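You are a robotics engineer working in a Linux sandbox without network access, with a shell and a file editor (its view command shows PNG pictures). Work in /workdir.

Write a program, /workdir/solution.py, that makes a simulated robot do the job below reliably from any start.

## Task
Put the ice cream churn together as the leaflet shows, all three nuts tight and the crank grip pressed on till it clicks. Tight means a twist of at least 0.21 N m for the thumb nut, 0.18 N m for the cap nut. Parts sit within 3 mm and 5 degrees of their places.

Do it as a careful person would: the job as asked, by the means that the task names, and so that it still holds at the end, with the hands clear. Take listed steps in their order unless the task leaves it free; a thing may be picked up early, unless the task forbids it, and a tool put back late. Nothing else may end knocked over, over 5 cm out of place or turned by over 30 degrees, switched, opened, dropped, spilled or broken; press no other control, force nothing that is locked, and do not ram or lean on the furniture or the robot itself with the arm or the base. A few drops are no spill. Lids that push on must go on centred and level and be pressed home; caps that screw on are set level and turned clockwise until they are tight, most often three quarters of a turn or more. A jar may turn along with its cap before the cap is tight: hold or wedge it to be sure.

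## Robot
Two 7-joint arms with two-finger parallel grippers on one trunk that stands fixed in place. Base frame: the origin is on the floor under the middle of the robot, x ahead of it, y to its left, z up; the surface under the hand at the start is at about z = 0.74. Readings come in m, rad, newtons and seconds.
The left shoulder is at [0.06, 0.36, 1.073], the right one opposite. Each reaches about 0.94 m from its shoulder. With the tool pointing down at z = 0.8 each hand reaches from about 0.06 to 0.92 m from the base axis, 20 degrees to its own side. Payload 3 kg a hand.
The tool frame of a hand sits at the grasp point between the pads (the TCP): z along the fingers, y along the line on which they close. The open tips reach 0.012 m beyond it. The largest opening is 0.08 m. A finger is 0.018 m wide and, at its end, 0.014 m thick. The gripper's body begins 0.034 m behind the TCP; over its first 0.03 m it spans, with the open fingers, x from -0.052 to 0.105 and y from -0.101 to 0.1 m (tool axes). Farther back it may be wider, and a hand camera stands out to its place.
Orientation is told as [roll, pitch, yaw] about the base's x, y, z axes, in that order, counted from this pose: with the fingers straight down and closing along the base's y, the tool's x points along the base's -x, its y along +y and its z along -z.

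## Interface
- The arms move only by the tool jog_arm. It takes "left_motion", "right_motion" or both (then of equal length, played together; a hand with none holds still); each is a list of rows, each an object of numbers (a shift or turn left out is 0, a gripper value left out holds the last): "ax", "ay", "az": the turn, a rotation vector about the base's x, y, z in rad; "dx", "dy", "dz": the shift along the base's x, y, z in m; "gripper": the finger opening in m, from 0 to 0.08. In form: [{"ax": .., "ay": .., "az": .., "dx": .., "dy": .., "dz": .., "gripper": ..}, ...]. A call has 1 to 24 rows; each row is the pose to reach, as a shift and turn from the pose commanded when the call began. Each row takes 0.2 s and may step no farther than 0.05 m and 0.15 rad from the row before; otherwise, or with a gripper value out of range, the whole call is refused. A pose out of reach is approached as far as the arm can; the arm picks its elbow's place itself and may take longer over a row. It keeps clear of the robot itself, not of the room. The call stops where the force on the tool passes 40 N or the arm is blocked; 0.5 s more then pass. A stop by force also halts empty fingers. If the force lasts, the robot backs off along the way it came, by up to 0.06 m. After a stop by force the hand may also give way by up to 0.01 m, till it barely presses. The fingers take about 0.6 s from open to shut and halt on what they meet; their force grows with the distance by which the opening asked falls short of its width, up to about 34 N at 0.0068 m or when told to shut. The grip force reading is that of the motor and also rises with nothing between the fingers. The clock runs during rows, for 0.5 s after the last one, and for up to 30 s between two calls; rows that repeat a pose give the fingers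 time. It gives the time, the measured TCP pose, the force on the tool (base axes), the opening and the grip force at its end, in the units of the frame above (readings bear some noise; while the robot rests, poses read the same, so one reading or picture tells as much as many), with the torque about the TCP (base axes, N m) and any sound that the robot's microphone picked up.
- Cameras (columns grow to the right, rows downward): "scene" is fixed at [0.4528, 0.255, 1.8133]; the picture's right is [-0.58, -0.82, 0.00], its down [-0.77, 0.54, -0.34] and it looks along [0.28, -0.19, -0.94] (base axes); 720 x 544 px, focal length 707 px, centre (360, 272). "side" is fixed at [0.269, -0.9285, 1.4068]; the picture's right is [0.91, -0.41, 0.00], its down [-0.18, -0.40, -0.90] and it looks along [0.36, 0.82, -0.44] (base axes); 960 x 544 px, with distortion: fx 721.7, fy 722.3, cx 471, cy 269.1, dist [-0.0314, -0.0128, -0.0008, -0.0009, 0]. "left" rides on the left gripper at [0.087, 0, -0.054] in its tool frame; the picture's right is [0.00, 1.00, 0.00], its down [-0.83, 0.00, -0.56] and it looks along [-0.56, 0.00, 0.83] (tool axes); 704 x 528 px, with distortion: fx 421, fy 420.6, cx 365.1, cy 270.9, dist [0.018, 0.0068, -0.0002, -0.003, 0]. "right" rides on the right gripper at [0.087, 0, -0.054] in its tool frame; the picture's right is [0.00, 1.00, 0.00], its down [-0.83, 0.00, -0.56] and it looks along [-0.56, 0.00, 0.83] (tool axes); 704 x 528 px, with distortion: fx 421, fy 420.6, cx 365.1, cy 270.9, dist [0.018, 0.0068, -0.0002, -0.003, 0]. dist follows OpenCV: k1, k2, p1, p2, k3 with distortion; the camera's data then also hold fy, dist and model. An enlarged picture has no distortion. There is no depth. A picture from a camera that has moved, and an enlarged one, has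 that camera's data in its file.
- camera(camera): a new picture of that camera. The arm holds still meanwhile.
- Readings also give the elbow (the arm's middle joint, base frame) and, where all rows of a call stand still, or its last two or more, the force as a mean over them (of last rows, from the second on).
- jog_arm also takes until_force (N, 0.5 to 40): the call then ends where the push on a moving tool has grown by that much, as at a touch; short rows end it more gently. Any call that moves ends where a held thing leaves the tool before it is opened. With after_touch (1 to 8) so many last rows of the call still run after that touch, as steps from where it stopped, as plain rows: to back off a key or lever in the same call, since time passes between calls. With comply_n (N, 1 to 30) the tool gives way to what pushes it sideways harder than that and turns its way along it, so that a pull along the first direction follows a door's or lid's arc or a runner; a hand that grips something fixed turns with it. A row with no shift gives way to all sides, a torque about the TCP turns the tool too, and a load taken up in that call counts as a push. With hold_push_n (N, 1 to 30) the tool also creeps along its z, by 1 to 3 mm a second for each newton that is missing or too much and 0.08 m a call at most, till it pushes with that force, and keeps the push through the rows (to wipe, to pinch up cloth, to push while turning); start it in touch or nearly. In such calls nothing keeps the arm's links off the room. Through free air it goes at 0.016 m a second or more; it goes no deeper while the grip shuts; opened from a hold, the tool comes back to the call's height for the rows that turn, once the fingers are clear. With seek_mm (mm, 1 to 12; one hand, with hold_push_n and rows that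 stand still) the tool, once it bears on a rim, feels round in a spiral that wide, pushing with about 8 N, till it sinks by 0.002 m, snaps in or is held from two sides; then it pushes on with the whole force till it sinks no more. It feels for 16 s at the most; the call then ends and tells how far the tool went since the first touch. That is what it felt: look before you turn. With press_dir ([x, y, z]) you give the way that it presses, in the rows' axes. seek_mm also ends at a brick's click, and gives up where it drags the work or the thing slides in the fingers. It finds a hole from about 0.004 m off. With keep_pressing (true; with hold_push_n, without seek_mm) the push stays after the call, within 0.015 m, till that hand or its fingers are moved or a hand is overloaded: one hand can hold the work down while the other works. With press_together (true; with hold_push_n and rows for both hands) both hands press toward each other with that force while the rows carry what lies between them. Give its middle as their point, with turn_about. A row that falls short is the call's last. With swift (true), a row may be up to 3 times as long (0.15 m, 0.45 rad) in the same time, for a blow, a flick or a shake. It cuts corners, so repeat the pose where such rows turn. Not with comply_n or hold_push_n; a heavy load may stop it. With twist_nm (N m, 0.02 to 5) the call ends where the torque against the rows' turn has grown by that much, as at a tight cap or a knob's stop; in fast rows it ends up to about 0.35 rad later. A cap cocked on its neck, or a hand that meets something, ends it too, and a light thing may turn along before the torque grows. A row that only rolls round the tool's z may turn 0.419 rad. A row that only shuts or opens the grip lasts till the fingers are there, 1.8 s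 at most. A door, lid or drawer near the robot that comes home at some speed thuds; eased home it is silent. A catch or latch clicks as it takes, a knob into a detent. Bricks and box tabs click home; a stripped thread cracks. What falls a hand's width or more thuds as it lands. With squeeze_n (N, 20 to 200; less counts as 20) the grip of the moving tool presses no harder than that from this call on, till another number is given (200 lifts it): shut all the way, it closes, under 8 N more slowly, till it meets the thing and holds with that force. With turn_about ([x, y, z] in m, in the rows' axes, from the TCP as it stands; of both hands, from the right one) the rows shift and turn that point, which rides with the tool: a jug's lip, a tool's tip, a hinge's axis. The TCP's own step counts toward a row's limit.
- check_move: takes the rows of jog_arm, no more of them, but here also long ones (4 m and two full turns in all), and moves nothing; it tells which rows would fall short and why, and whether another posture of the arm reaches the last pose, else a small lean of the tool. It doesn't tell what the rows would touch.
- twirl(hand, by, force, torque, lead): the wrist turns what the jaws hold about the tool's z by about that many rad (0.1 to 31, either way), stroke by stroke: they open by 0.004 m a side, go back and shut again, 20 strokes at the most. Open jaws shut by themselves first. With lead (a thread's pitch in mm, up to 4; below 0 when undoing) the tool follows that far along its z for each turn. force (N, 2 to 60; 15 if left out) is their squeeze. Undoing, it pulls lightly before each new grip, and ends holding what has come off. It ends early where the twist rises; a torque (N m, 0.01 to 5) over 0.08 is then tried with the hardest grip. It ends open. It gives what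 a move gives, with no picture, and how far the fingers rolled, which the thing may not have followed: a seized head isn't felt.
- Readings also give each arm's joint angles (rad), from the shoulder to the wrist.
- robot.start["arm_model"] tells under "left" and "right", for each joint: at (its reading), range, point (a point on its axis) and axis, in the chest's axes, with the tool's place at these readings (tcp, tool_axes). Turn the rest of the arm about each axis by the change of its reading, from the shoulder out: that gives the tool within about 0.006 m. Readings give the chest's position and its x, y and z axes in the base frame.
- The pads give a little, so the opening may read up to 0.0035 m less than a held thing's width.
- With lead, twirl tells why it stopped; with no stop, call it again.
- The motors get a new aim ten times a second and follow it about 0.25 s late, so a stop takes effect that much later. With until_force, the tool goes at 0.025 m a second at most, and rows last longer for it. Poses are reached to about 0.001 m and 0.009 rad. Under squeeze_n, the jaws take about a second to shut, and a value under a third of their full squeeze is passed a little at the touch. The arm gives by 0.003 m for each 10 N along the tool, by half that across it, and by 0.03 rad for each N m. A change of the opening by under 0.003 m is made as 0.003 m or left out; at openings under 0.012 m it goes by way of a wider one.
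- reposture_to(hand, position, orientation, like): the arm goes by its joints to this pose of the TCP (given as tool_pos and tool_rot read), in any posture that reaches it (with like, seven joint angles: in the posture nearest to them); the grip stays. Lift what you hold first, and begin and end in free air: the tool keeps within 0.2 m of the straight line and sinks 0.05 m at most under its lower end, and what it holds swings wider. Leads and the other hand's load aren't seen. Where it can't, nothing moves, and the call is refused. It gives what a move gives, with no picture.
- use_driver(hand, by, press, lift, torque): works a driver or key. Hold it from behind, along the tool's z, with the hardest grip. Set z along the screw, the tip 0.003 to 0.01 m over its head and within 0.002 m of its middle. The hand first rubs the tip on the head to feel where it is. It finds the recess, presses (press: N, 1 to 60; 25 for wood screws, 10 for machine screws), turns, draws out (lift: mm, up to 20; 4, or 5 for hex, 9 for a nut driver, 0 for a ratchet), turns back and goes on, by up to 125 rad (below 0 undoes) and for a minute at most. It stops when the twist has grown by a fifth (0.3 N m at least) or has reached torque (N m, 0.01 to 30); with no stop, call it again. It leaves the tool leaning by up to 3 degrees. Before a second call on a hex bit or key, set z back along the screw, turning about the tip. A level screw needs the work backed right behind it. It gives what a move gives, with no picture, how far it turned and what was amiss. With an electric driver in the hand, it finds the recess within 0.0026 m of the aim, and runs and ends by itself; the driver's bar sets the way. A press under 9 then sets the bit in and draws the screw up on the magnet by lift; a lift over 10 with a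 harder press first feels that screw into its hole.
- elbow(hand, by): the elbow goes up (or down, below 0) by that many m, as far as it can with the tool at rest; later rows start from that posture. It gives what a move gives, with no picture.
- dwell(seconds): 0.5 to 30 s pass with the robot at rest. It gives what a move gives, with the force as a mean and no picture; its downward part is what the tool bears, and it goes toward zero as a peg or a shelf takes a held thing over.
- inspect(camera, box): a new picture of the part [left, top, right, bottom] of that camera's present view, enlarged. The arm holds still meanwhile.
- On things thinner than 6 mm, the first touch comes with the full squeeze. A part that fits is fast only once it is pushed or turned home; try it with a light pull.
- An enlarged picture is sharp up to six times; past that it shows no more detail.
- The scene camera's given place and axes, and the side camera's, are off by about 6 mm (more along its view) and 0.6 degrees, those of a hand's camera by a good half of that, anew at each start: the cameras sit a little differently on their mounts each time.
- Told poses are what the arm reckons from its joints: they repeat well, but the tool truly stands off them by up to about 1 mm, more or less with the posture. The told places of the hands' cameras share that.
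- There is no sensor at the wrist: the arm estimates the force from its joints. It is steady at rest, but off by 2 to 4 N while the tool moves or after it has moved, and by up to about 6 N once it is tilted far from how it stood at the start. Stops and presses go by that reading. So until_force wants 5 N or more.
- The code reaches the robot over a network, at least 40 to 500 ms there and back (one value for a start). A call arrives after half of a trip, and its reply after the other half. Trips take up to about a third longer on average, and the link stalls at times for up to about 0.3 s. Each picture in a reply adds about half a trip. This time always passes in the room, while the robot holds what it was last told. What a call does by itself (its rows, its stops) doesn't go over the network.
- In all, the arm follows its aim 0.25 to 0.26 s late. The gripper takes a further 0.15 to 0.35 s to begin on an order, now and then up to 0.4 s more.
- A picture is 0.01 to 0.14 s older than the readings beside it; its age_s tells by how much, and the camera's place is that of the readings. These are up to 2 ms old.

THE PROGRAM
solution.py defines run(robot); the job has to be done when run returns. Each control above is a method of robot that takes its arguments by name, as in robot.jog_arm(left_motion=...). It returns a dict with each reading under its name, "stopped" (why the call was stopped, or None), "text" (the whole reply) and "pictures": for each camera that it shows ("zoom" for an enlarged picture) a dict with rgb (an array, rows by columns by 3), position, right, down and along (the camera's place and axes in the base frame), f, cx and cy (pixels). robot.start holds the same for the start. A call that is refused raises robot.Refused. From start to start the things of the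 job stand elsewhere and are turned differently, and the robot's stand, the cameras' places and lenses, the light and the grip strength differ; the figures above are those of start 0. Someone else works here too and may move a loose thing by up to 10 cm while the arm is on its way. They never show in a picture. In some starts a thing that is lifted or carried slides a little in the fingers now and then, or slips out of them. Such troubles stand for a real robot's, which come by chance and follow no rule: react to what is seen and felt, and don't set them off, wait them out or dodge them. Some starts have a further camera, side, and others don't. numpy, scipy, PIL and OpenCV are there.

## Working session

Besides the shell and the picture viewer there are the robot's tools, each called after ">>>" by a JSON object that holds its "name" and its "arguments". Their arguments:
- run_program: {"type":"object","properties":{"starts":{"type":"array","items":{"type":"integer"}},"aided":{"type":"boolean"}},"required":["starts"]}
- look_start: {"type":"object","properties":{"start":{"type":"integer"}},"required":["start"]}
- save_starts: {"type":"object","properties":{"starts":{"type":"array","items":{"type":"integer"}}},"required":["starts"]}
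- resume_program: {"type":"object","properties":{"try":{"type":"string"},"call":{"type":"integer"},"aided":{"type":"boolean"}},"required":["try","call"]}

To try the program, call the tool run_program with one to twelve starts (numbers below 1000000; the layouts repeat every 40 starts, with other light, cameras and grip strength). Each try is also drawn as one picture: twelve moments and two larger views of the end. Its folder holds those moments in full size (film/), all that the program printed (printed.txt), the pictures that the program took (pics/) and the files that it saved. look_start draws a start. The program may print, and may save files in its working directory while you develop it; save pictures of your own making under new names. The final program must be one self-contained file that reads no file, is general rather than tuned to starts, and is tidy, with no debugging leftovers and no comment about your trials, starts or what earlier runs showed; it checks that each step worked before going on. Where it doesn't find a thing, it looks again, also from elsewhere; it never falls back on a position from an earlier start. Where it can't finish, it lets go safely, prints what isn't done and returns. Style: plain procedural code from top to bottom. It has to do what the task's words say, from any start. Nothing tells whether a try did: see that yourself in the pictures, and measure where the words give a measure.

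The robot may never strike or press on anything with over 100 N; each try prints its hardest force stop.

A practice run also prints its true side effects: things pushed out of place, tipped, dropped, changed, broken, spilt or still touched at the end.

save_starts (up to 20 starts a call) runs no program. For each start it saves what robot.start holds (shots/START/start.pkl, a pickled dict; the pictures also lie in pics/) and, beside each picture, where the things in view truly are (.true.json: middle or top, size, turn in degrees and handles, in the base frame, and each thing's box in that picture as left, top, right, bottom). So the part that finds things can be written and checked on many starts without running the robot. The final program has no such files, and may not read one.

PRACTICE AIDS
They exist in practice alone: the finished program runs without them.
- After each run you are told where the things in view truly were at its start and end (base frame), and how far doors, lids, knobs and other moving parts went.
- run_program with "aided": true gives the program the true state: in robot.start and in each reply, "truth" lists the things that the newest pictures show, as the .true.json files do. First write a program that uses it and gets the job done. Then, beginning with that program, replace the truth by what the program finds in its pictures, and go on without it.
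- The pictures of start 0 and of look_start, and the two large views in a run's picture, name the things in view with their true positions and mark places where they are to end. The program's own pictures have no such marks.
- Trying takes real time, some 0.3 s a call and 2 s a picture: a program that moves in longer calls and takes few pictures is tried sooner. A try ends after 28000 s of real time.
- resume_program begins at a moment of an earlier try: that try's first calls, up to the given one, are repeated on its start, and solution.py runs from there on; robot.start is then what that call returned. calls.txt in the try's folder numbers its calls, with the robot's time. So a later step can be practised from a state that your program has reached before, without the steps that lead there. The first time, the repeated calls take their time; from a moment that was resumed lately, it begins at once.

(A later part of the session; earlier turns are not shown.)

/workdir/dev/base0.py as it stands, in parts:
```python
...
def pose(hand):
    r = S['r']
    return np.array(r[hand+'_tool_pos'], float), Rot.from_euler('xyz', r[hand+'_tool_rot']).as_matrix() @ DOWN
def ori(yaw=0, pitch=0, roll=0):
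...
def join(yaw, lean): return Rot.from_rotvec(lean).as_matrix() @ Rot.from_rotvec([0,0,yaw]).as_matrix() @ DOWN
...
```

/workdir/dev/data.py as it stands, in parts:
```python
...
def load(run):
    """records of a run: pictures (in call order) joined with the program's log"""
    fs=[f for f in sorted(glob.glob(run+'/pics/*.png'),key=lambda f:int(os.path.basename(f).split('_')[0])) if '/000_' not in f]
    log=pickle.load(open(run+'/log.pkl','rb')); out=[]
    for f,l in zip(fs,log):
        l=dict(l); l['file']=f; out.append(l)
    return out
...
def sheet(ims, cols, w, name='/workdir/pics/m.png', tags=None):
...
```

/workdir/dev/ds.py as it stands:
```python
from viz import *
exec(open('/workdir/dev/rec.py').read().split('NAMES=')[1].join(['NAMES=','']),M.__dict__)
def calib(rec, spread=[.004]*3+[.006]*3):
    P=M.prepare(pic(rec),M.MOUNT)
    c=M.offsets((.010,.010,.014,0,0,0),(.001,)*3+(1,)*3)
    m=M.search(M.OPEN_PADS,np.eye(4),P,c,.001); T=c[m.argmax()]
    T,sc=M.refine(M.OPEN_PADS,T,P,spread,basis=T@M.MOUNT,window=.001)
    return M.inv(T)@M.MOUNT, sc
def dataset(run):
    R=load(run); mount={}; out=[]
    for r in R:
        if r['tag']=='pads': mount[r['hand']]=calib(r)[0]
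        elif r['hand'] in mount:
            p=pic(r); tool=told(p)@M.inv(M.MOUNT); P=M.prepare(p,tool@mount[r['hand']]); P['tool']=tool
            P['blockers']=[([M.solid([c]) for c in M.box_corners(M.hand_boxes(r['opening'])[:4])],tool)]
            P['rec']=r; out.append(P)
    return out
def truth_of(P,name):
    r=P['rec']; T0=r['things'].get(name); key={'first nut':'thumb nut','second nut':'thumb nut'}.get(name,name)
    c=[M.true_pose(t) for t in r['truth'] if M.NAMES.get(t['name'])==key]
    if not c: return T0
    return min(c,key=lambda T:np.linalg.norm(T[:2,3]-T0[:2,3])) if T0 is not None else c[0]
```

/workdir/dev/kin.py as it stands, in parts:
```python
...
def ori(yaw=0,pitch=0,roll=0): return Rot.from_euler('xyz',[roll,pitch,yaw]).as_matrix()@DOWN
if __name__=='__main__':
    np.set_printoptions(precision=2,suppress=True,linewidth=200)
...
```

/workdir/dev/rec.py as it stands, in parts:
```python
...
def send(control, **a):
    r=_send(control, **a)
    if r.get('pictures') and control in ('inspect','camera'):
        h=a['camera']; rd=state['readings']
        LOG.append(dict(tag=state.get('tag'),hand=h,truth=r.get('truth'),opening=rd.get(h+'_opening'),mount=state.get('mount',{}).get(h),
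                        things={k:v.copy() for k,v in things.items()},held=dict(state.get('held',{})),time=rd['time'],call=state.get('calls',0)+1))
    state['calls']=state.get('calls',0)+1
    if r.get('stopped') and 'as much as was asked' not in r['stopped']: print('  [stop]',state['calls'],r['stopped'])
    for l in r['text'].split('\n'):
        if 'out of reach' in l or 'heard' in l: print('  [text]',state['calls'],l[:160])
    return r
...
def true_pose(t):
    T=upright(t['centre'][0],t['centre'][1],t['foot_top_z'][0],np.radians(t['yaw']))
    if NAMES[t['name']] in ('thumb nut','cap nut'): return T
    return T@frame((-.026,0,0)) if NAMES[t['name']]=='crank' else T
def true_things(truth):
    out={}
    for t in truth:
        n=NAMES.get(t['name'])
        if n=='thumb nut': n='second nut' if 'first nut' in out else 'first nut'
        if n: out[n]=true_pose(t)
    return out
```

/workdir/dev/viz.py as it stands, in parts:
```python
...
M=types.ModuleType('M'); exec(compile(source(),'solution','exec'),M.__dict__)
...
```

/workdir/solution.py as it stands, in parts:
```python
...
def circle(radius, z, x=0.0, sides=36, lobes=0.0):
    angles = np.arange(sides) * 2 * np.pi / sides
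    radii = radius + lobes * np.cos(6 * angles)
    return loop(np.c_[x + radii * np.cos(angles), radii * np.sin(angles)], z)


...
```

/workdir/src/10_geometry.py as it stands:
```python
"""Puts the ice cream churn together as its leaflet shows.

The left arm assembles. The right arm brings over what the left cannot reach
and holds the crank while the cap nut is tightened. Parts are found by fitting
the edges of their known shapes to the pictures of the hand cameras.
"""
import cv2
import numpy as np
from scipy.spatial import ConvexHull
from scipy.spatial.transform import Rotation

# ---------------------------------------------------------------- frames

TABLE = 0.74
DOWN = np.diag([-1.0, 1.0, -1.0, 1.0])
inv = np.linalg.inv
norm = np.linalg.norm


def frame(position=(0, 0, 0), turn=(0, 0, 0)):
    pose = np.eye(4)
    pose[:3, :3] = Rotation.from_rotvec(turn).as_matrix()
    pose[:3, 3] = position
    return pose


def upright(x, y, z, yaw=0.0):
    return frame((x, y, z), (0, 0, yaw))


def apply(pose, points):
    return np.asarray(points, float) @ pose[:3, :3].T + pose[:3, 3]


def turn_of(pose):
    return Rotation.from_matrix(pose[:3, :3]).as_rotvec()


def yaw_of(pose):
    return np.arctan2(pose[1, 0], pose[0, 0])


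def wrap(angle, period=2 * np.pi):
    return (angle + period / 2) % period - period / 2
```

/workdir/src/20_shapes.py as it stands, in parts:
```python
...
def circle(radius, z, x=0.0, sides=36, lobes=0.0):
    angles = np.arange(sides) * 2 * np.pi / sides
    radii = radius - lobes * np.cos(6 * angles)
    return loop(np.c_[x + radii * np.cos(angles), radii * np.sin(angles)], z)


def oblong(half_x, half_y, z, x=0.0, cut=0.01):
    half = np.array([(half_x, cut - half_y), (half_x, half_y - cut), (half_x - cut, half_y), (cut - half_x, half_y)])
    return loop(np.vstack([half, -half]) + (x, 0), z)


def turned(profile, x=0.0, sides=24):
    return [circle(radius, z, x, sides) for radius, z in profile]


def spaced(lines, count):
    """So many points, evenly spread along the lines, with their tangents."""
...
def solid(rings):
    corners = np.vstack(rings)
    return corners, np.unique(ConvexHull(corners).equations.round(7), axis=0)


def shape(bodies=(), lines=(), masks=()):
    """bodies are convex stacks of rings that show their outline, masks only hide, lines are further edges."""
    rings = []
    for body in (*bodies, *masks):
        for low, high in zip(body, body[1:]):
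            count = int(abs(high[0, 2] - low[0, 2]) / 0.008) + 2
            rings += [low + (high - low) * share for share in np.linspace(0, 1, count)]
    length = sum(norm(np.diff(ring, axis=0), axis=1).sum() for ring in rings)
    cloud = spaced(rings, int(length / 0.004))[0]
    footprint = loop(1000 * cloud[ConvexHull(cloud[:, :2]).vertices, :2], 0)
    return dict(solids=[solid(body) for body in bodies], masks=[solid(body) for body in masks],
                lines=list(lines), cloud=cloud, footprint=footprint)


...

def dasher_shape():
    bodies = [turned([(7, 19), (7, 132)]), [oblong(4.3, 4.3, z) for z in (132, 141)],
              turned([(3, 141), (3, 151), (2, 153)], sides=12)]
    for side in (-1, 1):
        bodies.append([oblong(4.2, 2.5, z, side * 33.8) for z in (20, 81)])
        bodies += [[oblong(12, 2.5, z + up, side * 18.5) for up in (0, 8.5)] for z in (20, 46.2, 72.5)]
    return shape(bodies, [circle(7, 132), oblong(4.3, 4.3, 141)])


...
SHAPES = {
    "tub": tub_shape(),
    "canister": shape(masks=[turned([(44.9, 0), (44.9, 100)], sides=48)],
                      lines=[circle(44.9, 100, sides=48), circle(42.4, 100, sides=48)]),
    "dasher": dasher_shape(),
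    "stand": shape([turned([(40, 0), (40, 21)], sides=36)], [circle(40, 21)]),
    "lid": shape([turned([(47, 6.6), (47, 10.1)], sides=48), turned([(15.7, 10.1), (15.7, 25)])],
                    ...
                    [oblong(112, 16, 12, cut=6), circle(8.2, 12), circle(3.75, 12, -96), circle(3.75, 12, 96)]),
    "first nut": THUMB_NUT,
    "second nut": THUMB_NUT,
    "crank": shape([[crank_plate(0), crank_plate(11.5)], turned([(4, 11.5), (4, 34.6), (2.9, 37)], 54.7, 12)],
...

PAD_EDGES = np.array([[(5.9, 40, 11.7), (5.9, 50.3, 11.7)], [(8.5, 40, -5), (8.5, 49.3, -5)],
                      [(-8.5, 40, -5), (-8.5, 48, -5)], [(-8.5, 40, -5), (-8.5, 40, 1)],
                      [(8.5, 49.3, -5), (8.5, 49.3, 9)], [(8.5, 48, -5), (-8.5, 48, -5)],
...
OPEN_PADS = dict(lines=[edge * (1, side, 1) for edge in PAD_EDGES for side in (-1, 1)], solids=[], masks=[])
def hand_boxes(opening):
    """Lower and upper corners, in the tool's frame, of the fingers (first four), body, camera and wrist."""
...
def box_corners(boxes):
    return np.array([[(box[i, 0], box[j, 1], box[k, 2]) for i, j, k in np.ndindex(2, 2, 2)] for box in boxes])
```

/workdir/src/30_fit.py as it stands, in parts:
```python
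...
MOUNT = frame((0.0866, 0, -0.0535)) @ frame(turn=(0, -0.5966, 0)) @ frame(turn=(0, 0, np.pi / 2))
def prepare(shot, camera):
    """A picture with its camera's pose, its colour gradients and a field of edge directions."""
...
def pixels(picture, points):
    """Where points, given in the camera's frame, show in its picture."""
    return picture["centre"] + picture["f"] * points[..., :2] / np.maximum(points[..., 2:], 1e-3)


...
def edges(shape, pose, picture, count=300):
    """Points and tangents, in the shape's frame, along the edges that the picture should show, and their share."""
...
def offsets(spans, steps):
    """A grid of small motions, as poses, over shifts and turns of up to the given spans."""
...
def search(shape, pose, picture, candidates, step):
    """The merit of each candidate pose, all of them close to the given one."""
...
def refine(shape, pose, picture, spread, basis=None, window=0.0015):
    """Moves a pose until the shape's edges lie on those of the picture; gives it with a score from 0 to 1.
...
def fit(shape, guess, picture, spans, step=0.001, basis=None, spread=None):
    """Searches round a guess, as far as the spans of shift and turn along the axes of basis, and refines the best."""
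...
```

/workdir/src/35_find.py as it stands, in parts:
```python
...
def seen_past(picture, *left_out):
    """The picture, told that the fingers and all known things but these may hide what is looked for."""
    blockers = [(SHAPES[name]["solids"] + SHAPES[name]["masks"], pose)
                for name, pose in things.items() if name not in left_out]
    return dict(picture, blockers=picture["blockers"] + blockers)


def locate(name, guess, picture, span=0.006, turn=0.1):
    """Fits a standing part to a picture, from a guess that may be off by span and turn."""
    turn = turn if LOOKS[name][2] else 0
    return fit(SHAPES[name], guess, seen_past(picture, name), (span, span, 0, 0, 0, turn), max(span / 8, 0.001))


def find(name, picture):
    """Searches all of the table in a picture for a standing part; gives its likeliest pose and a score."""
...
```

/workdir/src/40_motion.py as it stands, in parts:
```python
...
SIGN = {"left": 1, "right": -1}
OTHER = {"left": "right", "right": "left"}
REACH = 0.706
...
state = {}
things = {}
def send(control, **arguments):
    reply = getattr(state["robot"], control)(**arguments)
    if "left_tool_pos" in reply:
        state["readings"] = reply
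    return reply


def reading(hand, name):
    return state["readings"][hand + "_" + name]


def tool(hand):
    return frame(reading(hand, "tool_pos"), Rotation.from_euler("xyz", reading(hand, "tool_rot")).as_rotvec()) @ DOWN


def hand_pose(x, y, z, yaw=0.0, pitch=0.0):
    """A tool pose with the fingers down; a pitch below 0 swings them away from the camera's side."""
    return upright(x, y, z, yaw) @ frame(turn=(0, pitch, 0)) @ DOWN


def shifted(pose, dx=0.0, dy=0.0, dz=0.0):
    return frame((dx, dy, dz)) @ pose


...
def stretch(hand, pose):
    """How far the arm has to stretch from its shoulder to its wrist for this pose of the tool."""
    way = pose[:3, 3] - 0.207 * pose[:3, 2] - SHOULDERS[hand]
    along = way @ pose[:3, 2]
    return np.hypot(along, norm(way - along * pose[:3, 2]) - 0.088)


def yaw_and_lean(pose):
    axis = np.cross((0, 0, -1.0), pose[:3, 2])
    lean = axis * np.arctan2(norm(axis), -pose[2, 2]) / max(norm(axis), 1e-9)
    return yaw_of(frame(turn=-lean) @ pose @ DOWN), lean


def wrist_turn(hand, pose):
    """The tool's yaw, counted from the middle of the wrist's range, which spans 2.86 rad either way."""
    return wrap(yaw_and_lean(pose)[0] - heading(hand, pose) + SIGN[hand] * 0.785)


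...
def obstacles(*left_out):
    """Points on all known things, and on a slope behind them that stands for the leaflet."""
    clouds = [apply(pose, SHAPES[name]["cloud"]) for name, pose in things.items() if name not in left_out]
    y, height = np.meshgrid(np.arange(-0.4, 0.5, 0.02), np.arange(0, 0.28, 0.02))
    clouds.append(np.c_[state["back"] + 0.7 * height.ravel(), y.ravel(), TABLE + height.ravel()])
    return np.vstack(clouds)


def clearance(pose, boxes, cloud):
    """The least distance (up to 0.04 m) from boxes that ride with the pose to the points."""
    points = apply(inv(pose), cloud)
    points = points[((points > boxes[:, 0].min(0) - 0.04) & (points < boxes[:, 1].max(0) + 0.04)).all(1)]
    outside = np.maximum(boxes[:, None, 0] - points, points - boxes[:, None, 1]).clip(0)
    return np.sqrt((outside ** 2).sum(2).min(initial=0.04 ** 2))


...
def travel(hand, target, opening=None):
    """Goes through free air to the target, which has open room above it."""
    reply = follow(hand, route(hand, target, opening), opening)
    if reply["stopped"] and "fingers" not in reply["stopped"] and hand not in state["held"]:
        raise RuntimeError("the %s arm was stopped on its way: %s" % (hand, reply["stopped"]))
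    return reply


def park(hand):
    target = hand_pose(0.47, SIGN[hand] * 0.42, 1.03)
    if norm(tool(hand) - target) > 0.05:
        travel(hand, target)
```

View /workdir/pics/m0.png

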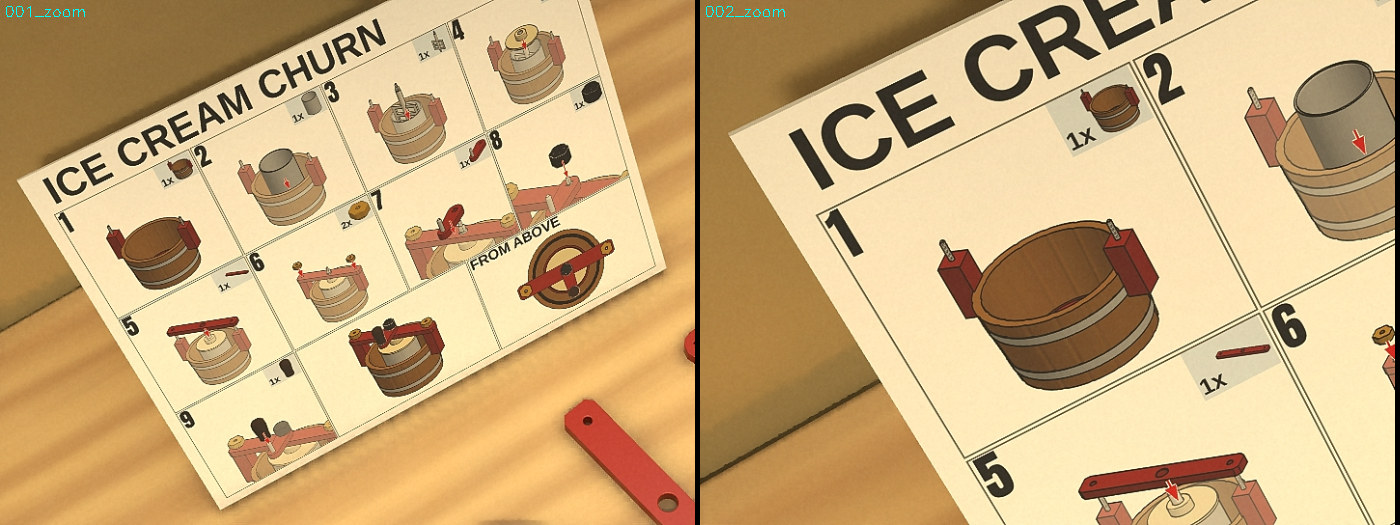

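View /workdir/pics/m.png

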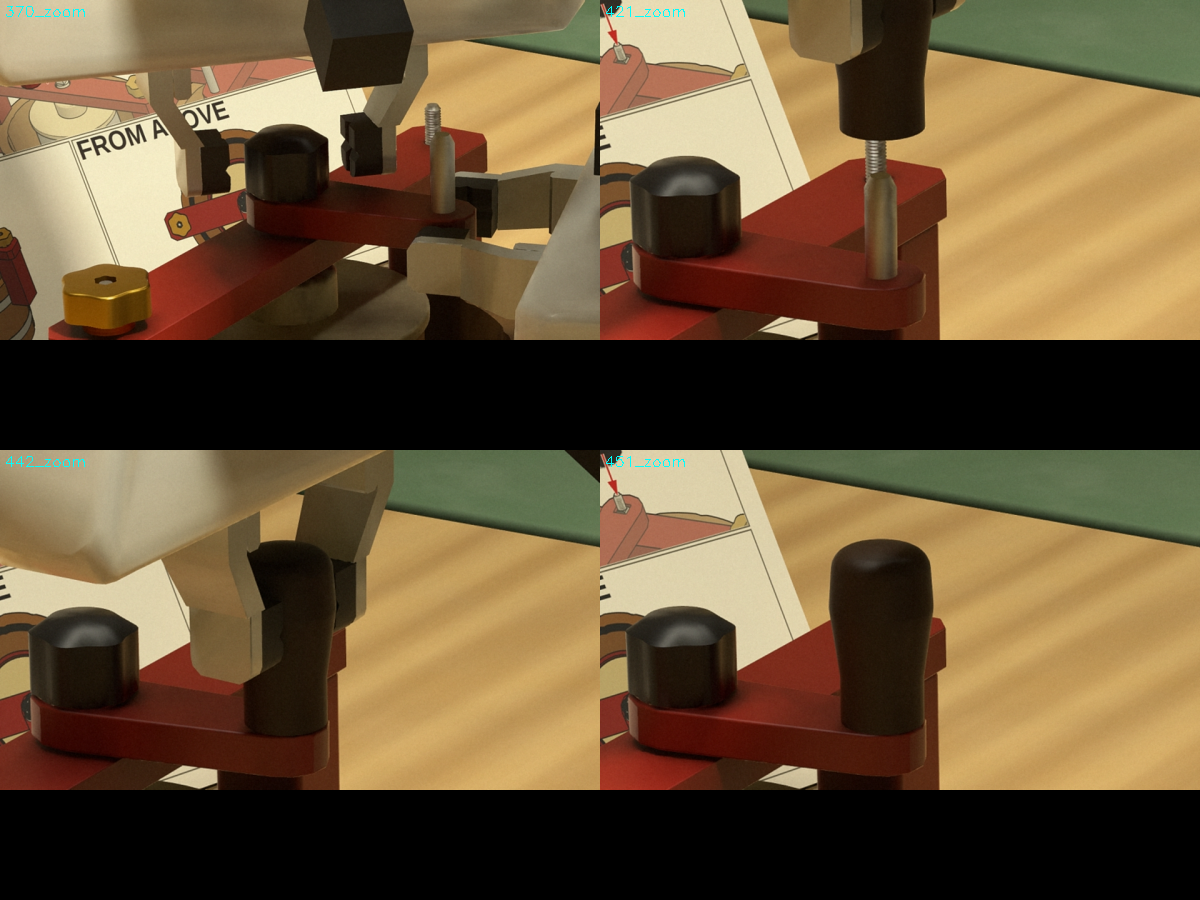

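```bash
cd /workdir; python3 - <<'E'
import re
p='src/20_shapes.py'; s=open(p).read()
s=s.replace("radii = radius - lobes * np.cos(6 * angles)","radii = radius + lobes * np.cos(6 * angles)")
s=s.replace('"stand": shape([turned([(40, 0), (40, 21)], sides=36)], [circle(40, 21)]),','"stand": shape([turned([(40, 0), (40, 21), (8, 21)], sides=36)], [circle(40, 21)]),')
s=s.replace('''def dasher_shape():
    bodies = [turned([(7, 19), (7, 132)]), [oblong(4.3, 4.3, z) for z in (132, 141)],
              turned([(3, 141), (3, 151), (2, 153)], sides=12)]
    for side in (-1, 1):
''','''def dasher_shape(foot, sides=()):
    bodies = [turned([(7, foot), (7, 132)]), [oblong(4.3, 4.3, z) for z in (132, 141)],
              turned([(3, 141), (3, 151), (2, 153)], sides=12)]
    for side in sides:
''')
s=s.replace('"dasher": dasher_shape(),','"dasher": dasher_shape(19, (-1, 1)),')
s=s.replace('''
PAD_EDGES =''','''SHAFT = dasher_shape(110)
STUD = shape([turned([(3, 148), (3, 160), (2, 162)], sides=12)], [circle(2, 162)])

PAD_EDGES =''')
open(p,'w').write(s)
p='dev/rec.py'; s=open(p).read()
s=s.replace("in ('thumb nut','cap nut'): return T","in ('thumb nut','cap nut'): return T@upright(0,0,0,np.radians(30))")
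open(p,'w').write(s)
E
cat > src/50_look.py <<'E'
# ---------------------------------------------------------------- looking

VIEWPOINTS = [("left", 0.58, 0.16, 1.12, 0), ("right", 0.60, -0.14, 1.06, 0), ("left", 0.58, 0.38, 1.10, 0),
              ("left", 0.72, 0.36, 1.06, -1.2), ("right", 0.72, -0.12, 1.06, 1.0), ("left", 0.54, 0.10, 1.02, 0),
              ("right", 0.74, -0.16, 1.04, 0), ("left", 0.74, 0.42, 1.06, 0)]


def look(hand, points=None):
    """A picture from a hand's camera: all of its view, or enlarged on the given points."""
    lens = state["robot"].start["pictures"][hand]
    size = np.array(lens["rgb"].shape[1::-1])
    middle, half = size / 2, size / 2
    if points is not None:
        seen = apply(inv(tool(hand) @ state["mount"][hand]), points)
        place = pixels(dict(f=lens["f"], centre=np.array([lens["cx"], lens["cy"]])), seen).clip(0, size)
        margin = 0.014 * lens["f"] / max(seen[:, 2].mean(), 0.05)
        half = size * np.clip(max((np.ptp(place, axis=0) / 2 + margin) / size), 0.1, 0.5)
        middle = np.clip((place.min(0) + place.max(0)) / 2, half, size - half)
    shot = send("inspect", camera=hand, box=[int(edge) for edge in np.r_[middle - half, middle + half]])["pictures"]["zoom"]
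    axes = Rotation.from_matrix(np.array([shot["right"], shot["down"], shot["along"]]).T)
    pose = frame(shot["position"], axes.as_rotvec()) @ inv(MOUNT)
    picture = dict(prepare(shot, pose @ state["mount"][hand]), tool=pose)
    for boxes, place in ((hand_boxes(reading(hand, "opening"))[:4], pose),
                         (hand_boxes(reading(OTHER[hand], "opening")), tool(OTHER[hand]))):
        picture["blockers"].append(([solid([corners]) for corners in box_corners(boxes)], place))
    if hand in state["held"]:
        name, in_hand = state["held"][hand]
        things[name] = pose @ in_hand
    return picture


def look_at(hand, name):
    return look(hand, apply(things[name], SHAPES[name]["cloud"]))


def calibrate(hand):
    """Finds how the camera really sits on the hand, from the open pads; tells whether they showed well."""
    picture = dict(look(hand, apply(tool(hand), np.vstack(OPEN_PADS["lines"]))), camera=MOUNT, blockers=[])
    shifts = offsets((0.01, 0.01, 0.014, 0, 0, 0), [0.001] * 6)
    pose = shifts[search(OPEN_PADS, np.eye(4), picture, shifts, 0.001).argmax()]
    pose, score = refine(OPEN_PADS, pose, picture, [0.004] * 3 + [0.006] * 3, pose @ MOUNT, 0.001)
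    note("calibrate", hand, score)  #D
    if score > 0.5:
        state["mount"][hand] = inv(pose) @ MOUNT
    return score > 0.5


def recognise(names, picture):
    """Enters those of the named parts that the picture shows on the table."""
    for name in names:
        pose, score = find(name, picture)
        note("find", name, score, pose)  #D
        if score > 0.52:
            things[name] = pose
            if name == "tub":
                things[name] = upright(*pose[:3, 3], wrap(yaw_of(pose) + np.pi / 2, np.pi) - np.pi / 2)
            if name == "dasher":
                things["stand"] = upright(*pose[:2, 3], TABLE)
            state["back"] = max(state["back"], apply(pose, SHAPES[name]["footprint"])[:, 0].max() + 0.02)


def survey(names):
    """Looks over the table, from one place after another, until the named parts are found."""
    for hand, x, y, z, yaw in VIEWPOINTS:
        missing = [name for name in names if name not in things]
        if not missing:
            return
        if hand in state["held"]:
            continue
        park(OTHER[hand])
        travel(hand, hand_pose(x, y, z, yaw), 0.08)
        if state["mount"][hand] is not MOUNT or calibrate(hand):
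            recognise(missing, look(hand))
    missing = [name for name in names if name not in things]
    if missing:
        raise RuntimeError("the %s is nowhere to be seen" % " and the ".join(missing))


def look_closely(hand, name):
    """Measures a standing part and what stands round it; searches for the part if it is gone, and tells so."""
    pose, score = locate(name, things[name], look_at(hand, name), 0.012, 0.15)
    note("close", name, score, pose, off=pose[:3, 3] - things[name][:3, 3])  #D
    picture = look(hand)
    if score < (0.25 if name == "tub" else 0.4):
        del things[name]
        recognise([name], picture)
        survey([name])
        return False
    update(name, pose)
    for other in [other for other in things if other in LOOKS and other != name and other not in state["seated"]]:
        if edges(SHAPES[other], things[other], seen_past(picture, other))[2] > 0.5:
            pose, score = locate(other, things[other], picture, 0.008)
            note("  near", other, score, pose, off=pose[:3, 3] - things[other][:3, 3])  #D
            if score > 0.5:
                update(other, pose)
    return True


def update(name, pose):
    """Gives a part its measured pose, and moves along what is joined to it."""
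    joined = [name]
    if name == "tub" or name in state["seated"]:
        joined = ["tub"] + state["seated"]
    elif name == "dasher":
        joined.append("stand")
    change = pose @ inv(things[name])
    for part in joined:
        things[part] = change @ things[part]


def track_churn(hand):
    """Measures where the churn stands now, by its bridge once that is on; tells whether it was seen."""
    name = "bridge" if "bridge" in state["seated"] else "tub"
    pose, score = locate(name, things[name], look(hand), 0.005, 0.03)
    note("track", name, score, pose, off=pose[:3, 3] - things[name][:3, 3])  #D
    if score > 0.25:
        update(name, pose)
    return score > 0.25


def measure_shaft(hand, lean):
    """Measures how the dasher, which stands loosely in its socket, leans and is turned."""
    picture = seen_past(look(hand, apply(things["dasher"], SHAFT["cloud"])), "dasher")
    pose, score = fit(SHAFT, things["dasher"], picture, (0, 0, 0, lean, lean, 0.2), 0.0007)
    note("shaft", "dasher", score, pose, off=apply(pose, (0, 0, .14)) - apply(things["dasher"], (0, 0, .14)))  #D
    if score > 0.25:
        things["dasher"] = pose
    return score > 0.25


def measure_held(hand):
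    """Measures how the part sits in the fingers, where it may have slid or swung."""
    name, in_hand = state["held"][hand]
    picture = look(hand, apply(tool(hand) @ in_hand, SHAPES[name]["cloud"]))
    pose, score = fit(SHAPES[name], things[name], seen_past(picture, name), (0.005, 0, 0.005, 0, 0.12, 0),
                      basis=picture["tool"], spread=(0.001, 0.0002, 0.001, 0.005, 0.02, 0.005))
    change = inv(picture["tool"]) @ pose @ inv(in_hand)  #D
    note("held", name, score, pose, off=change[:3, 3], turn=turn_of(change))  #D
    if score > 0.3:
        state["held"][hand] = name, inv(picture["tool"]) @ pose
        things[name] = pose
    return score > 0.3


E
cat > src/60_plan.py <<'E'
# ---------------------------------------------------------------- choosing grasps

# Where the pads take a part, in mm: the x of an upright axis, their distance from it, their height,
# the step in degrees by which the hand may turn round that axis, and the part's width there.
HOLDS = {
    "tub": [(0, radius, 88, 15, 11) for radius in (-80.5, 80.5)],
    "canister": [(0, radius, 92, 15, 5) for radius in (-43.65, 43.65)],
    "dasher": [(0, 0, 125, 15, 14)],
    "lid": [(0, 0, 30, 15, 31)],
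    "bridge": [(x, 0, 14, 180, 32) for x in range(-75, 76, 15)],
    "first nut": [(0, 0, 16, 60, 26)],
    "second nut": [(0, 0, 16, 60, 26)],
    "crank": [(0, 0, 14, 360, 27), (54.7, 0, 27, 15, 8)],
    "cap nut": [(0, 0, 18, 60, 26)],
    "grip": [(0, 0, 37, 15, 25)],
}
# How far the hand may lean on a part that it is to put on the churn.
FINAL_LEAN = {"canister": 0.3, "dasher": 0.45, "lid": 0.3}
SPARE_OPENING = 0.016
HOVER = 0.055
TABLE_EDGE = 0.56


def grasps(name, final):
    """The ways to hold a part: a cost, the tool's pose in the part's frame and the width."""
    found = []
    for x, radius, z, step, width in HOLDS[name]:
        for pitch in np.arange(-4, 5) * 0.15:
            if final and (abs(x) > 30 or abs(pitch) > FINAL_LEAN.get(name, 0) + 0.01):
                continue
            lowest = 17 if pitch else 0
            for yaw in np.radians(np.arange(0, 360, step)):
                pose = upright(x / 1000, 0, 0, yaw) @ hand_pose(0, radius / 1000, max(z, lowest) / 1000, 0, pitch)
                if clearance(pose, hand_boxes(0)[4:], SHAPES[name]["cloud"]) > 0.003:
                    found.append((2 * abs(pitch) + 0.015 * abs(x), pose, width / 1000))
    return found


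def effort(hand, pose, boxes, cloud):
    """What it costs to come down to this pose: in room, reach and turn of the wrist. Infinite if it can't be done."""
    reach = max(stretch(hand, shifted(pose, dz=up)) for up in (0, HOVER))
    if reach > REACH:
        return np.inf
    turn = abs(wrist_turn(hand, pose))
    if turn > 2.55 or apply(pose, box_corners(boxes[-4:]))[..., 2].min() < TABLE + 0.01:
        return np.inf
    room = min(clearance(shifted(pose, dz=up), boxes, cloud) for up in (0, 0.03))
    if room < 0.005:
        return np.inf
    return 100 * max(0.02 - room, 0) + 30 * max(reach - 0.68, 0) + 0.1 * turn


def ways_to_take(hand, name, pose, choices, cloud):
    """Those grasps that suit the part at this pose, the easiest first."""
    ways = [(cost + effort(hand, pose @ grasp, hand_boxes(width + SPARE_OPENING), cloud), grasp, width)
            for cost, grasp, width in choices]
    return sorted((way for way in ways if way[0] < np.inf), key=lambda way: way[0])


def best_place(hand, name, grasp, width, places, final):
    """Of the places for a part, the easiest with this grasp, and its cost."""
    boxes = hand_boxes(width + SPARE_OPENING)[4 if final else 0:]
    cloud = obstacles(name, "dasher") if final else obstacles(name)
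    costs = [effort(hand, place @ grasp, boxes, cloud) + 0.05 * norm(turn_of(inv(place) @ things[name])) for place in places]
    return min(costs), places[int(np.argmin(costs))]


def plan(hand, name, places, final):
    """The best grasp that takes a part from where it stands to one of the places: cost, grasp, width and place."""
    plans = []
    for cost, grasp, width in ways_to_take(hand, name, things[name], grasps(name, final), obstacles(name)):
        more, place = best_place(hand, name, grasp, width, places, final)
        if more < np.inf:
            here = norm(turn_of(inv(tool(hand)) @ things[name] @ grasp)) < 0.12
            plans.append((cost + more - 0.5 * here, grasp, width, place))
        if len(plans) == 12:
            break
    return min(plans, key=lambda entry: entry[0], default=None)


def free_spots(name):
    """Places on the table where the part has room and the left hand can take it well, the best first."""
    cloud, choices = obstacles(name), grasps(name, True)
    ground = cKDTree(cloud[:, :2])
    outline = spaced([SHAPES[name]["footprint"]], 40)[0]
    yaws = yaw_of(things[name]) + np.radians(np.arange(0, LOOKS[name][2] if LOOKS[name][2] > 60 else 1, 15))
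    spots = []
    for x, y, yaw in itertools.product(np.arange(0.58, 0.77, 0.02), np.arange(-0.12, 0.55, 0.02), yaws):
        spot = upright(x, y, TABLE, yaw)
        points = apply(spot, outline)[:, :2]
        if points[:, 0].min() > TABLE_EDGE and ground.query(points, distance_upper_bound=0.015)[0].min() > 0.015:
            ways = ways_to_take("left", name, spot, choices[::1 + len(choices) // 12], cloud)
            if ways:
                spots.append((ways[0][0] + 3 * norm(spot[:2, 3] - things[name][:2, 3]), spot))
    return sorted(spots, key=lambda entry: entry[0])


def plan_handover(name):
    """Which hand is to move the part, and to what place on the table, so that the left hand can take it from there."""
    spots, cloud, plans = free_spots(name), obstacles(name), []
    for hand in SIGN:
        for cost, grasp, width in ways_to_take(hand, name, things[name], grasps(name, False), cloud)[:8]:
            boxes = hand_boxes(width + SPARE_OPENING)
            for more, spot in spots:
                if plans and cost + more > plans[0][0]:
                    break
                for turn in np.radians(np.arange(0, 360, LOOKS[name][2] or 30)):
                    place = spot @ upright(0, 0, 0, turn)
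                    total = cost + more + effort(hand, place @ grasp, boxes, cloud)
                    if total < (plans[0][0] if plans else np.inf):
                        plans = [(total, hand, place)]
    if not plans:
        raise RuntimeError("neither hand can get at the " + name)
    note("handover", name, plans[0][0], plans[0][2], hand=plans[0][1])  #D
    return plans[0][1:]


E
sed -i 's/^import cv2$/import itertools\n\nimport cv2/; s/from scipy.spatial import ConvexHull/from scipy.spatial import ConvexHull, cKDTree/' src/10_geometry.py
cat > dev/test_plan.py <<'E'
import sys,time,json,glob; sys.path.insert(0,'/workdir/dev')
from ds import *
M.note=lambda *a,**k:None
def layout(s):
    T={}
    for f in glob.glob(f'/workdir/shots/{s}/pics/*.true.json'):
        for t in json.load(open(f))['things']: T[(t['name'],tuple(t['centre']))]=t
    return M.true_things(list(T.values()))
def setup(s):
    M.things.clear(); M.things.update(layout(s)); M.things['stand']=M.upright(*M.things['dasher'][:2,3],.74)
    M.state.update(held={},seated=[],readings={h+k:v for h in('left','right') for k,v in(('_tool_pos',[.47,.42*M.SIGN[h],1.03]),('_tool_rot',[0,0,0]),('_opening',.08))})
    M.state['back']=max(.9,max(M.apply(T,M.SHAPES[n]['footprint'])[:,0].max() for n,T in M.things.items() if n!='stand')+.02)
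ANY=np.radians(np.arange(0,360,15))
def show(p,name):
    c,g,w,pl=p; yaw,lean=M.yaw_and_lean(M.things[name]@g)
    return '%.1f(l%.2f x%d)'%(c,np.linalg.norm(lean),g[0,3]*1000 if name in('bridge','crank') else 0)
if __name__=='__main__':
  for s in map(int,sys.argv[1:]):
    setup(s); out=[]; t0=time.time(); U=M.upright; tub=M.things['tub']
    p=M.plan('left','tub',[M.shifted(tub,-.02,.01)],False); out.append('tub '+(show(p,'tub') if p else 'NONE'))
    for name,seats in (('canister',[U(0,0,.014,a) for a in ANY]),('dasher',[U(0,0,.018,a) for a in (0,np.pi)]),('lid',[U(0,0,.1075,a) for a in ANY]),('bridge',[U(0,0,.136,a) for a in (0,np.pi)]),
        ('first nut',[U(-.096,0,.148,a) for a in ANY]),('second nut',[U(.096,0,.148,a) for a in ANY]),('crank',[U(0,0,.1495,-np.pi/2)]),('cap nut',[U(0,0,.161,a) for a in ANY]),('grip',[U(0,-.0547,.16,a) for a in ANY])):
        if name=='canister':
            st=max(M.stretch('left',M.hand_pose(*M.apply(tub,(x,0,.17)))) for x in(-.096,.096))
            if st>.7: M.things['tub']=tub=M.shifted(tub,-(st-.695)*.92,(st-.695)*.39)
        pl=[tub@a for a in seats]; p=M.plan('left',name,pl,True); txt=name[:6]+' '
        if p is None:
            try:
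                h,spot=M.plan_handover(name); q=M.plan(h,name,[spot],False); txt+=h[0].upper()+show(q,name)+'>%d,%d '%tuple(spot[:2,3]*1000); M.things[name]=spot; p=M.plan('left',name,pl,True)
            except RuntimeError as e: txt+='FAIL '
        out.append(txt+(show(p,name) if p else 'NONE')); M.things[name]=p[3] if p else pl[0]
    print(s,'%.0fs'%(time.time()-t0),' | '.join(out).replace('(l0.00 x0)','').replace(' x0',''),flush=True)
E
nproc; seq 0 23 | OMP_NUM_THREADS=1 xargs -P 6 -n 4 python3 dev/test_plan.py 2>&1 | sort -n
```

```text
2
0 45s tub 0.0 | canist -0.2 | dasher 0.1 | lid -0.0 | bridge FAIL NONE | first  0.7 | second 1.1 | crank R2.2(l0.45 x54)>600,-99 0.4 | cap nu R0.5>580,-120 0.1 | grip 0.2
1 36s tub 0.0 | canist -0.2 | dasher 0.1 | lid 0.6(l0.15) | bridge 0.7(l0.00 x-30) | first  0.0 | second R-0.3>640,-120 0.1 | crank R2.0(l0.30 x54)>680,-19 0.3 | cap nu R0.2>660,-99 0.1 | grip R0.3(l0.15)>680,-79 -0.3
2 62s tub 0.0 | canist -0.4 | dasher 0.0 | lid -0.4 | bridge R1.2(l0.00 x-75)>700,-39 0.3 | first  0.0 | second R-0.3>660,-99 -0.2 | crank R1.7(l0.15 x54)>680,-59 0.3 | cap nu R0.2>680,-79 0.1 | grip R-0.0>680,-79 -0.3
3 57s tub 0.0 | canist 0.0 | dasher 0.0 | lid -0.4 | bridge L0.9(l0.00 x-75)>680,-59 0.2 | first  FAIL NONE | second 0.1 | crank R1.8(l0.45 x54)>680,-19 0.3 | cap nu R0.6(l0.30)>660,-99 0.1 | grip R-0.3>640,-120 -0.3
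4 54s tub 0.0 | canist -0.1 | dasher 0.8(l0.15) | lid -0.4 | bridge FAIL NONE | first  1.1 | second 0.7 | crank R2.0(l0.15 x54)>700,-39 0.4 | cap nu 0.1 | grip R-0.3>660,-99 -0.3
5 33s tub 0.0 | canist -0.3 | dasher 0.1 | lid -0.4 | bridge 0.6 | first  0.3 | second 0.6 | crank R2.0(l0.30 x54)>700,-39 0.4 | cap nu R0.6>660,-99 0.0 | grip R-0.3>660,-99 -0.3
6 66s tub 0.0 | canist 0.0 | dasher 0.2 | lid 0.0 | bridge L2.7(l0.15 x-60)>600,300 0.1 | first  0.2 | second R0.2>620,-79 0.0 | crank R1.2(l0.00 x54)>620,-59 0.3 | cap nu R0.9(l0.15)>620,-99 0.1 | grip R-0.3>640,-120 -0.3
7 30s tub 0.0 | canist -0.4 | dasher 0.0 | lid -0.4 | bridge 1.2(l0.00 x-30) | first  -0.3 | second 0.3 | crank R4.0(l0.60 x54)>660,-39 0.4 | cap nu R0.1>680,-79 0.1 | grip R0.7(l0.30)>680,-79 -0.3
8 34s tub 0.0 | canist 0.0 | dasher 0.4 | lid -0.4 | bridge 0.2(l0.00 x-30) | first  0.6 | second 0.8 | crank R2.5(l0.45 x54)>640,-39 0.3 | cap nu R1.2(l0.30)>660,-59 0.1 | grip R-0.3>640,-120 -0.3
9 47s tub 0.0 | canist -0.4 | dasher 0.1 | lid -0.4 | bridge L4.0(l0.60 x-75)>640,-59 0.6(l0.00 x-30) | first  -0.3 | second R0.3>620,-120 0.7 | crank R1.8(l0.30 x54)>640,-39 0.2 | cap nu 0.6 | grip R-0.3>640,-120 -0.3
10 71s tub 0.0 | canist -0.4 | dasher 0.4(l0.15) | lid -0.4 | bridge R1.7(l0.15 x-60)>600,60 0.5(l0.00 x-30) | first  -0.3 | second R0.2>640,-120 0.2 | crank R3.2(l0.60 x54)>680,-59 0.4 | cap nu R0.2>680,-79 0.0 | grip R0.4(l0.15)>680,-79 -0.3
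11 56s tub 0.0 | canist 0.0 | dasher 0.2 | lid -0.4 | bridge R0.8(l0.00 x-75)>620,20 0.2 | first  0.1 | second R0.7(l0.15)>620,-120 0.6 | crank R1.3(l0.15 x54)>660,-39 0.3 | cap nu R0.2>680,-79 0.1 | grip R-0.3>640,-120 -0.3
12 37s tub 0.0 | canist -0.3 | dasher 0.1 | lid -0.4 | bridge -0.0(l0.00 x-15) | first  -0.3 | second R0.4(l0.15)>580,-99 0.1 | crank R0.9(l0.00 x54)>620,-39 0.3 | cap nu R0.5(l0.15)>680,-79 0.1 | grip R-0.3>640,-120 0.0
13 44s tub 0.0 | canist -0.3 | dasher 0.1 | lid -0.4 | bridge FAIL NONE | first  0.1 | second 0.0 | crank R0.5(l0.00 x54)>640,-120 0.3 | cap nu R0.0>680,-59 0.0 | grip R0.7(l0.30)>680,-79 -0.3
14 61s tub 0.0 | canist -0.3 | dasher 0.4(l0.15) | lid -0.4 | bridge FAIL NONE | first  0.8 | second R0.3>680,-59 0.0 | crank R0.4>660,-99 0.5 | cap nu R0.0>680,-59 0.2 | grip -0.1
15 57s tub 0.0 | canist 0.1 | dasher 0.3(l0.15) | lid -0.4 | bridge R3.2(l0.30 x-75)>680,-19 0.7(l0.00 x-30) | first  0.0 | second 0.5 | crank R1.1>700,-39 0.5 | cap nu R0.4(l0.15)>660,-99 0.0 | grip R-0.3>640,-120 -0.3
16 65s tub 0.0 | canist 0.0 | dasher 0.2 | lid -0.4 | bridge R1.1(l0.00 x-45)>580,60 0.3(l0.00 x-15) | first  0.1 | second R0.1>640,-120 0.3 | crank FAIL NONE | cap nu R2.1(l0.15)>680,-59 0.0 | grip R-0.3>660,-99 -0.3
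17 62s tub 0.0 | canist -0.3 | dasher 0.1 | lid -0.4 | bridge R2.2(l0.00 x-60)>600,20 0.1 | first  0.0 | second R0.1>620,-120 0.0 | crank R0.6(l0.00 x54)>640,-79 0.3 | cap nu R0.2>660,-99 0.1 | grip R0.0>640,-120 0.0
18 59s tub 0.0 | canist -0.4 | dasher 0.2 | lid -0.4 | bridge R0.9(l0.00 x-75)>600,20 0.1 | first  -0.1 | second 0.1 | crank R2.2(l0.30 x54)>660,-59 0.3 | cap nu R0.5(l0.15)>640,-120 0.0 | grip R-0.1>680,-79 -0.3
19 20s tub 0.0 | canist -0.3 | dasher 0.3 | lid -0.4 | bridge 1.6(l0.00 x-30) | first  0.2 | second 2.2 | crank R2.1(l0.45 x54)>620,0 0.3 | cap nu 0.2 | grip R-0.3>640,-120 -0.3
20 60s tub 0.0 | canist 0.0 | dasher 1.1(l0.45) | lid -0.1 | bridge FAIL NONE | first  -0.3 | second R0.4(l0.15)>640,-59 0.2 | crank R2.4(l0.45 x54)>600,-59 0.3 | cap nu 0.1 | grip R-0.3>660,-99 -0.3
21 62s tub 0.0 | canist 0.0 | dasher 0.5(l0.15) | lid -0.4 | bridge R1.7(l0.15 x-45)>740,-19 1.0(l0.00 x-30) | first  0.1 | second 0.9 | crank R1.6(l0.30 x54)>680,-39 0.3 | cap nu R0.1>660,-79 0.1 | grip R-0.3>640,-120 -0.3
22 52s tub 0.0 | canist 0.0 | dasher 0.1 | lid -0.4 | bridge FAIL NONE | first  0.1 | second 0.4 | crank R3.0(l0.60 x54)>660,-99 0.4 | cap nu R0.0>660,-99 -0.3 | grip R-0.3>640,-120 -0.3
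23 30s tub 0.0 | canist -0.4 | dasher 0.0 | lid -0.4 | bridge 0.5(l0.00 x-15) | first  0.1 | second 1.3 | crank R1.5(l0.30 x54)>680,-59 0.4 | cap nu R0.1>680,-59 -0.3 | grip R-0.3>640,-120 -0.3
```

```bash
cd /workdir
cat > /tmp/t1.py <<'E'
import sys; sys.path.insert(0,'/workdir/dev')
from test_plan import *
ims=[]
for s,name in ((0,'bridge'),(4,'bridge'),(13,'bridge'),(14,'bridge'),(20,'bridge'),(22,'bridge'),(3,'first nut'),(16,'crank')):
    setup(s)
    im=np.full((520,480,3),255,np.uint8)
    for n in ('canister','dasher','lid')+(('bridge',) if name!='bridge' else ()): M.things[n]=M.things['tub']@M.upright(0,0,.02 if n!='bridge' else .136)
    for n,T in M.things.items():
        for p in M.apply(T,M.SHAPES[n]['cloud']): cv2.circle(im,(int((.5-p[1])*600),int((1.0-p[0])*600)),0,(int(max(0,min(255,(p[2]-.74)*3000))),0,0),-1)
    ims.append(im[:320])
    cloud=M.obstacles(name)
    for h in M.SIGN:
        w=M.ways_to_take(h,name,M.things[name],M.grasps(name,False),cloud)
        print(s,name,h,len(w),[(round(c,1),int(g[0,3]*1000),round(float(np.linalg.norm(M.yaw_and_lean(g)[1])),2)) for c,g,_ in w[:5]])
    sp=M.free_spots(name); print('   spots',len(sp),[(round(c,1),(T[:2,3]*1000).astype(int).tolist(),int(np.degrees(M.yaw_of(T)))) for c,T in sp[:5]])
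sheet(ims,4,400,tags=[0,4,13,14,20,22,3,16])
E
python3 /tmp/t1.py
```

```text
0 bridge left 0 []
0 bridge right 2 [(np.float64(4.0), 60, 0.45), (np.float64(4.4), 75, 0.6)]
   spots 687 [(np.float64(1.2), [600, 300], 97), (np.float64(1.2), [720, 360], 126), (np.float64(1.2), [700, 360], 126), (np.float64(1.2), [600, 300], 82), (np.float64(1.2), [680, 360], 142)]
4 bridge left 0 []
4 bridge right 0 []
   spots 807 [(np.float64(0.8), [600, 80], 79), (np.float64(0.9), [620, 80], 64), (np.float64(0.9), [600, -120], 94), (np.float64(1.0), [600, 60], 79), (np.float64(1.1), [620, 100], 64)]
13 bridge left 0 []
13 bridge right 0 []
   spots 508 [(np.float64(1.1), [580, 280], 91), (np.float64(1.1), [600, 300], 91), (np.float64(1.1), [580, 300], 91), (np.float64(1.1), [620, 320], 91), (np.float64(1.1), [600, 320], 91)]
14 bridge left 0 []
14 bridge right 0 []
   spots 763 [(np.float64(0.3), [660, -39], 77), (np.float64(0.3), [640, -19], 92), (np.float64(0.3), [640, -39], 92), (np.float64(0.3), [680, -59], 62), (np.float64(0.3), [680, -39], 16)]
20 bridge left 0 []
20 bridge right 0 []
   spots 853 [(np.float64(1.1), [600, 280], 104), (np.float64(1.1), [580, 260], 89), (np.float64(1.2), [620, 300], 104), (np.float64(1.2), [720, 340], 119), (np.float64(1.2), [680, 340], 134)]
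22 bridge left 0 []
22 bridge right 0 []
   spots 549 [(np.float64(0.4), [600, -39], 89), (np.float64(0.4), [600, -19], 89), (np.float64(0.4), [600, 0], 89), (np.float64(0.5), [580, -39], 89), (np.float64(0.5), [580, -19], 89)]
3 first nut left 0 []
3 first nut right 0 []
   spots 183 [(np.float64(0.2), [700, -39], -59), (np.float64(0.3), [660, -39], -59), (np.float64(0.3), [680, -59], -59), (np.float64(0.3), [640, -19], -59), (np.float64(0.4), [680, -39], -59)]
16 crank left 0 []
16 crank right 0 []
   spots 2511 [(np.float64(0.7), [700, -39], -80), (np.float64(0.8), [680, -59], -20), (np.float64(0.8), [680, -59], -35), (np.float64(0.8), [660, -19], -80), (np.float64(0.9), [660, -79], -20)]
```

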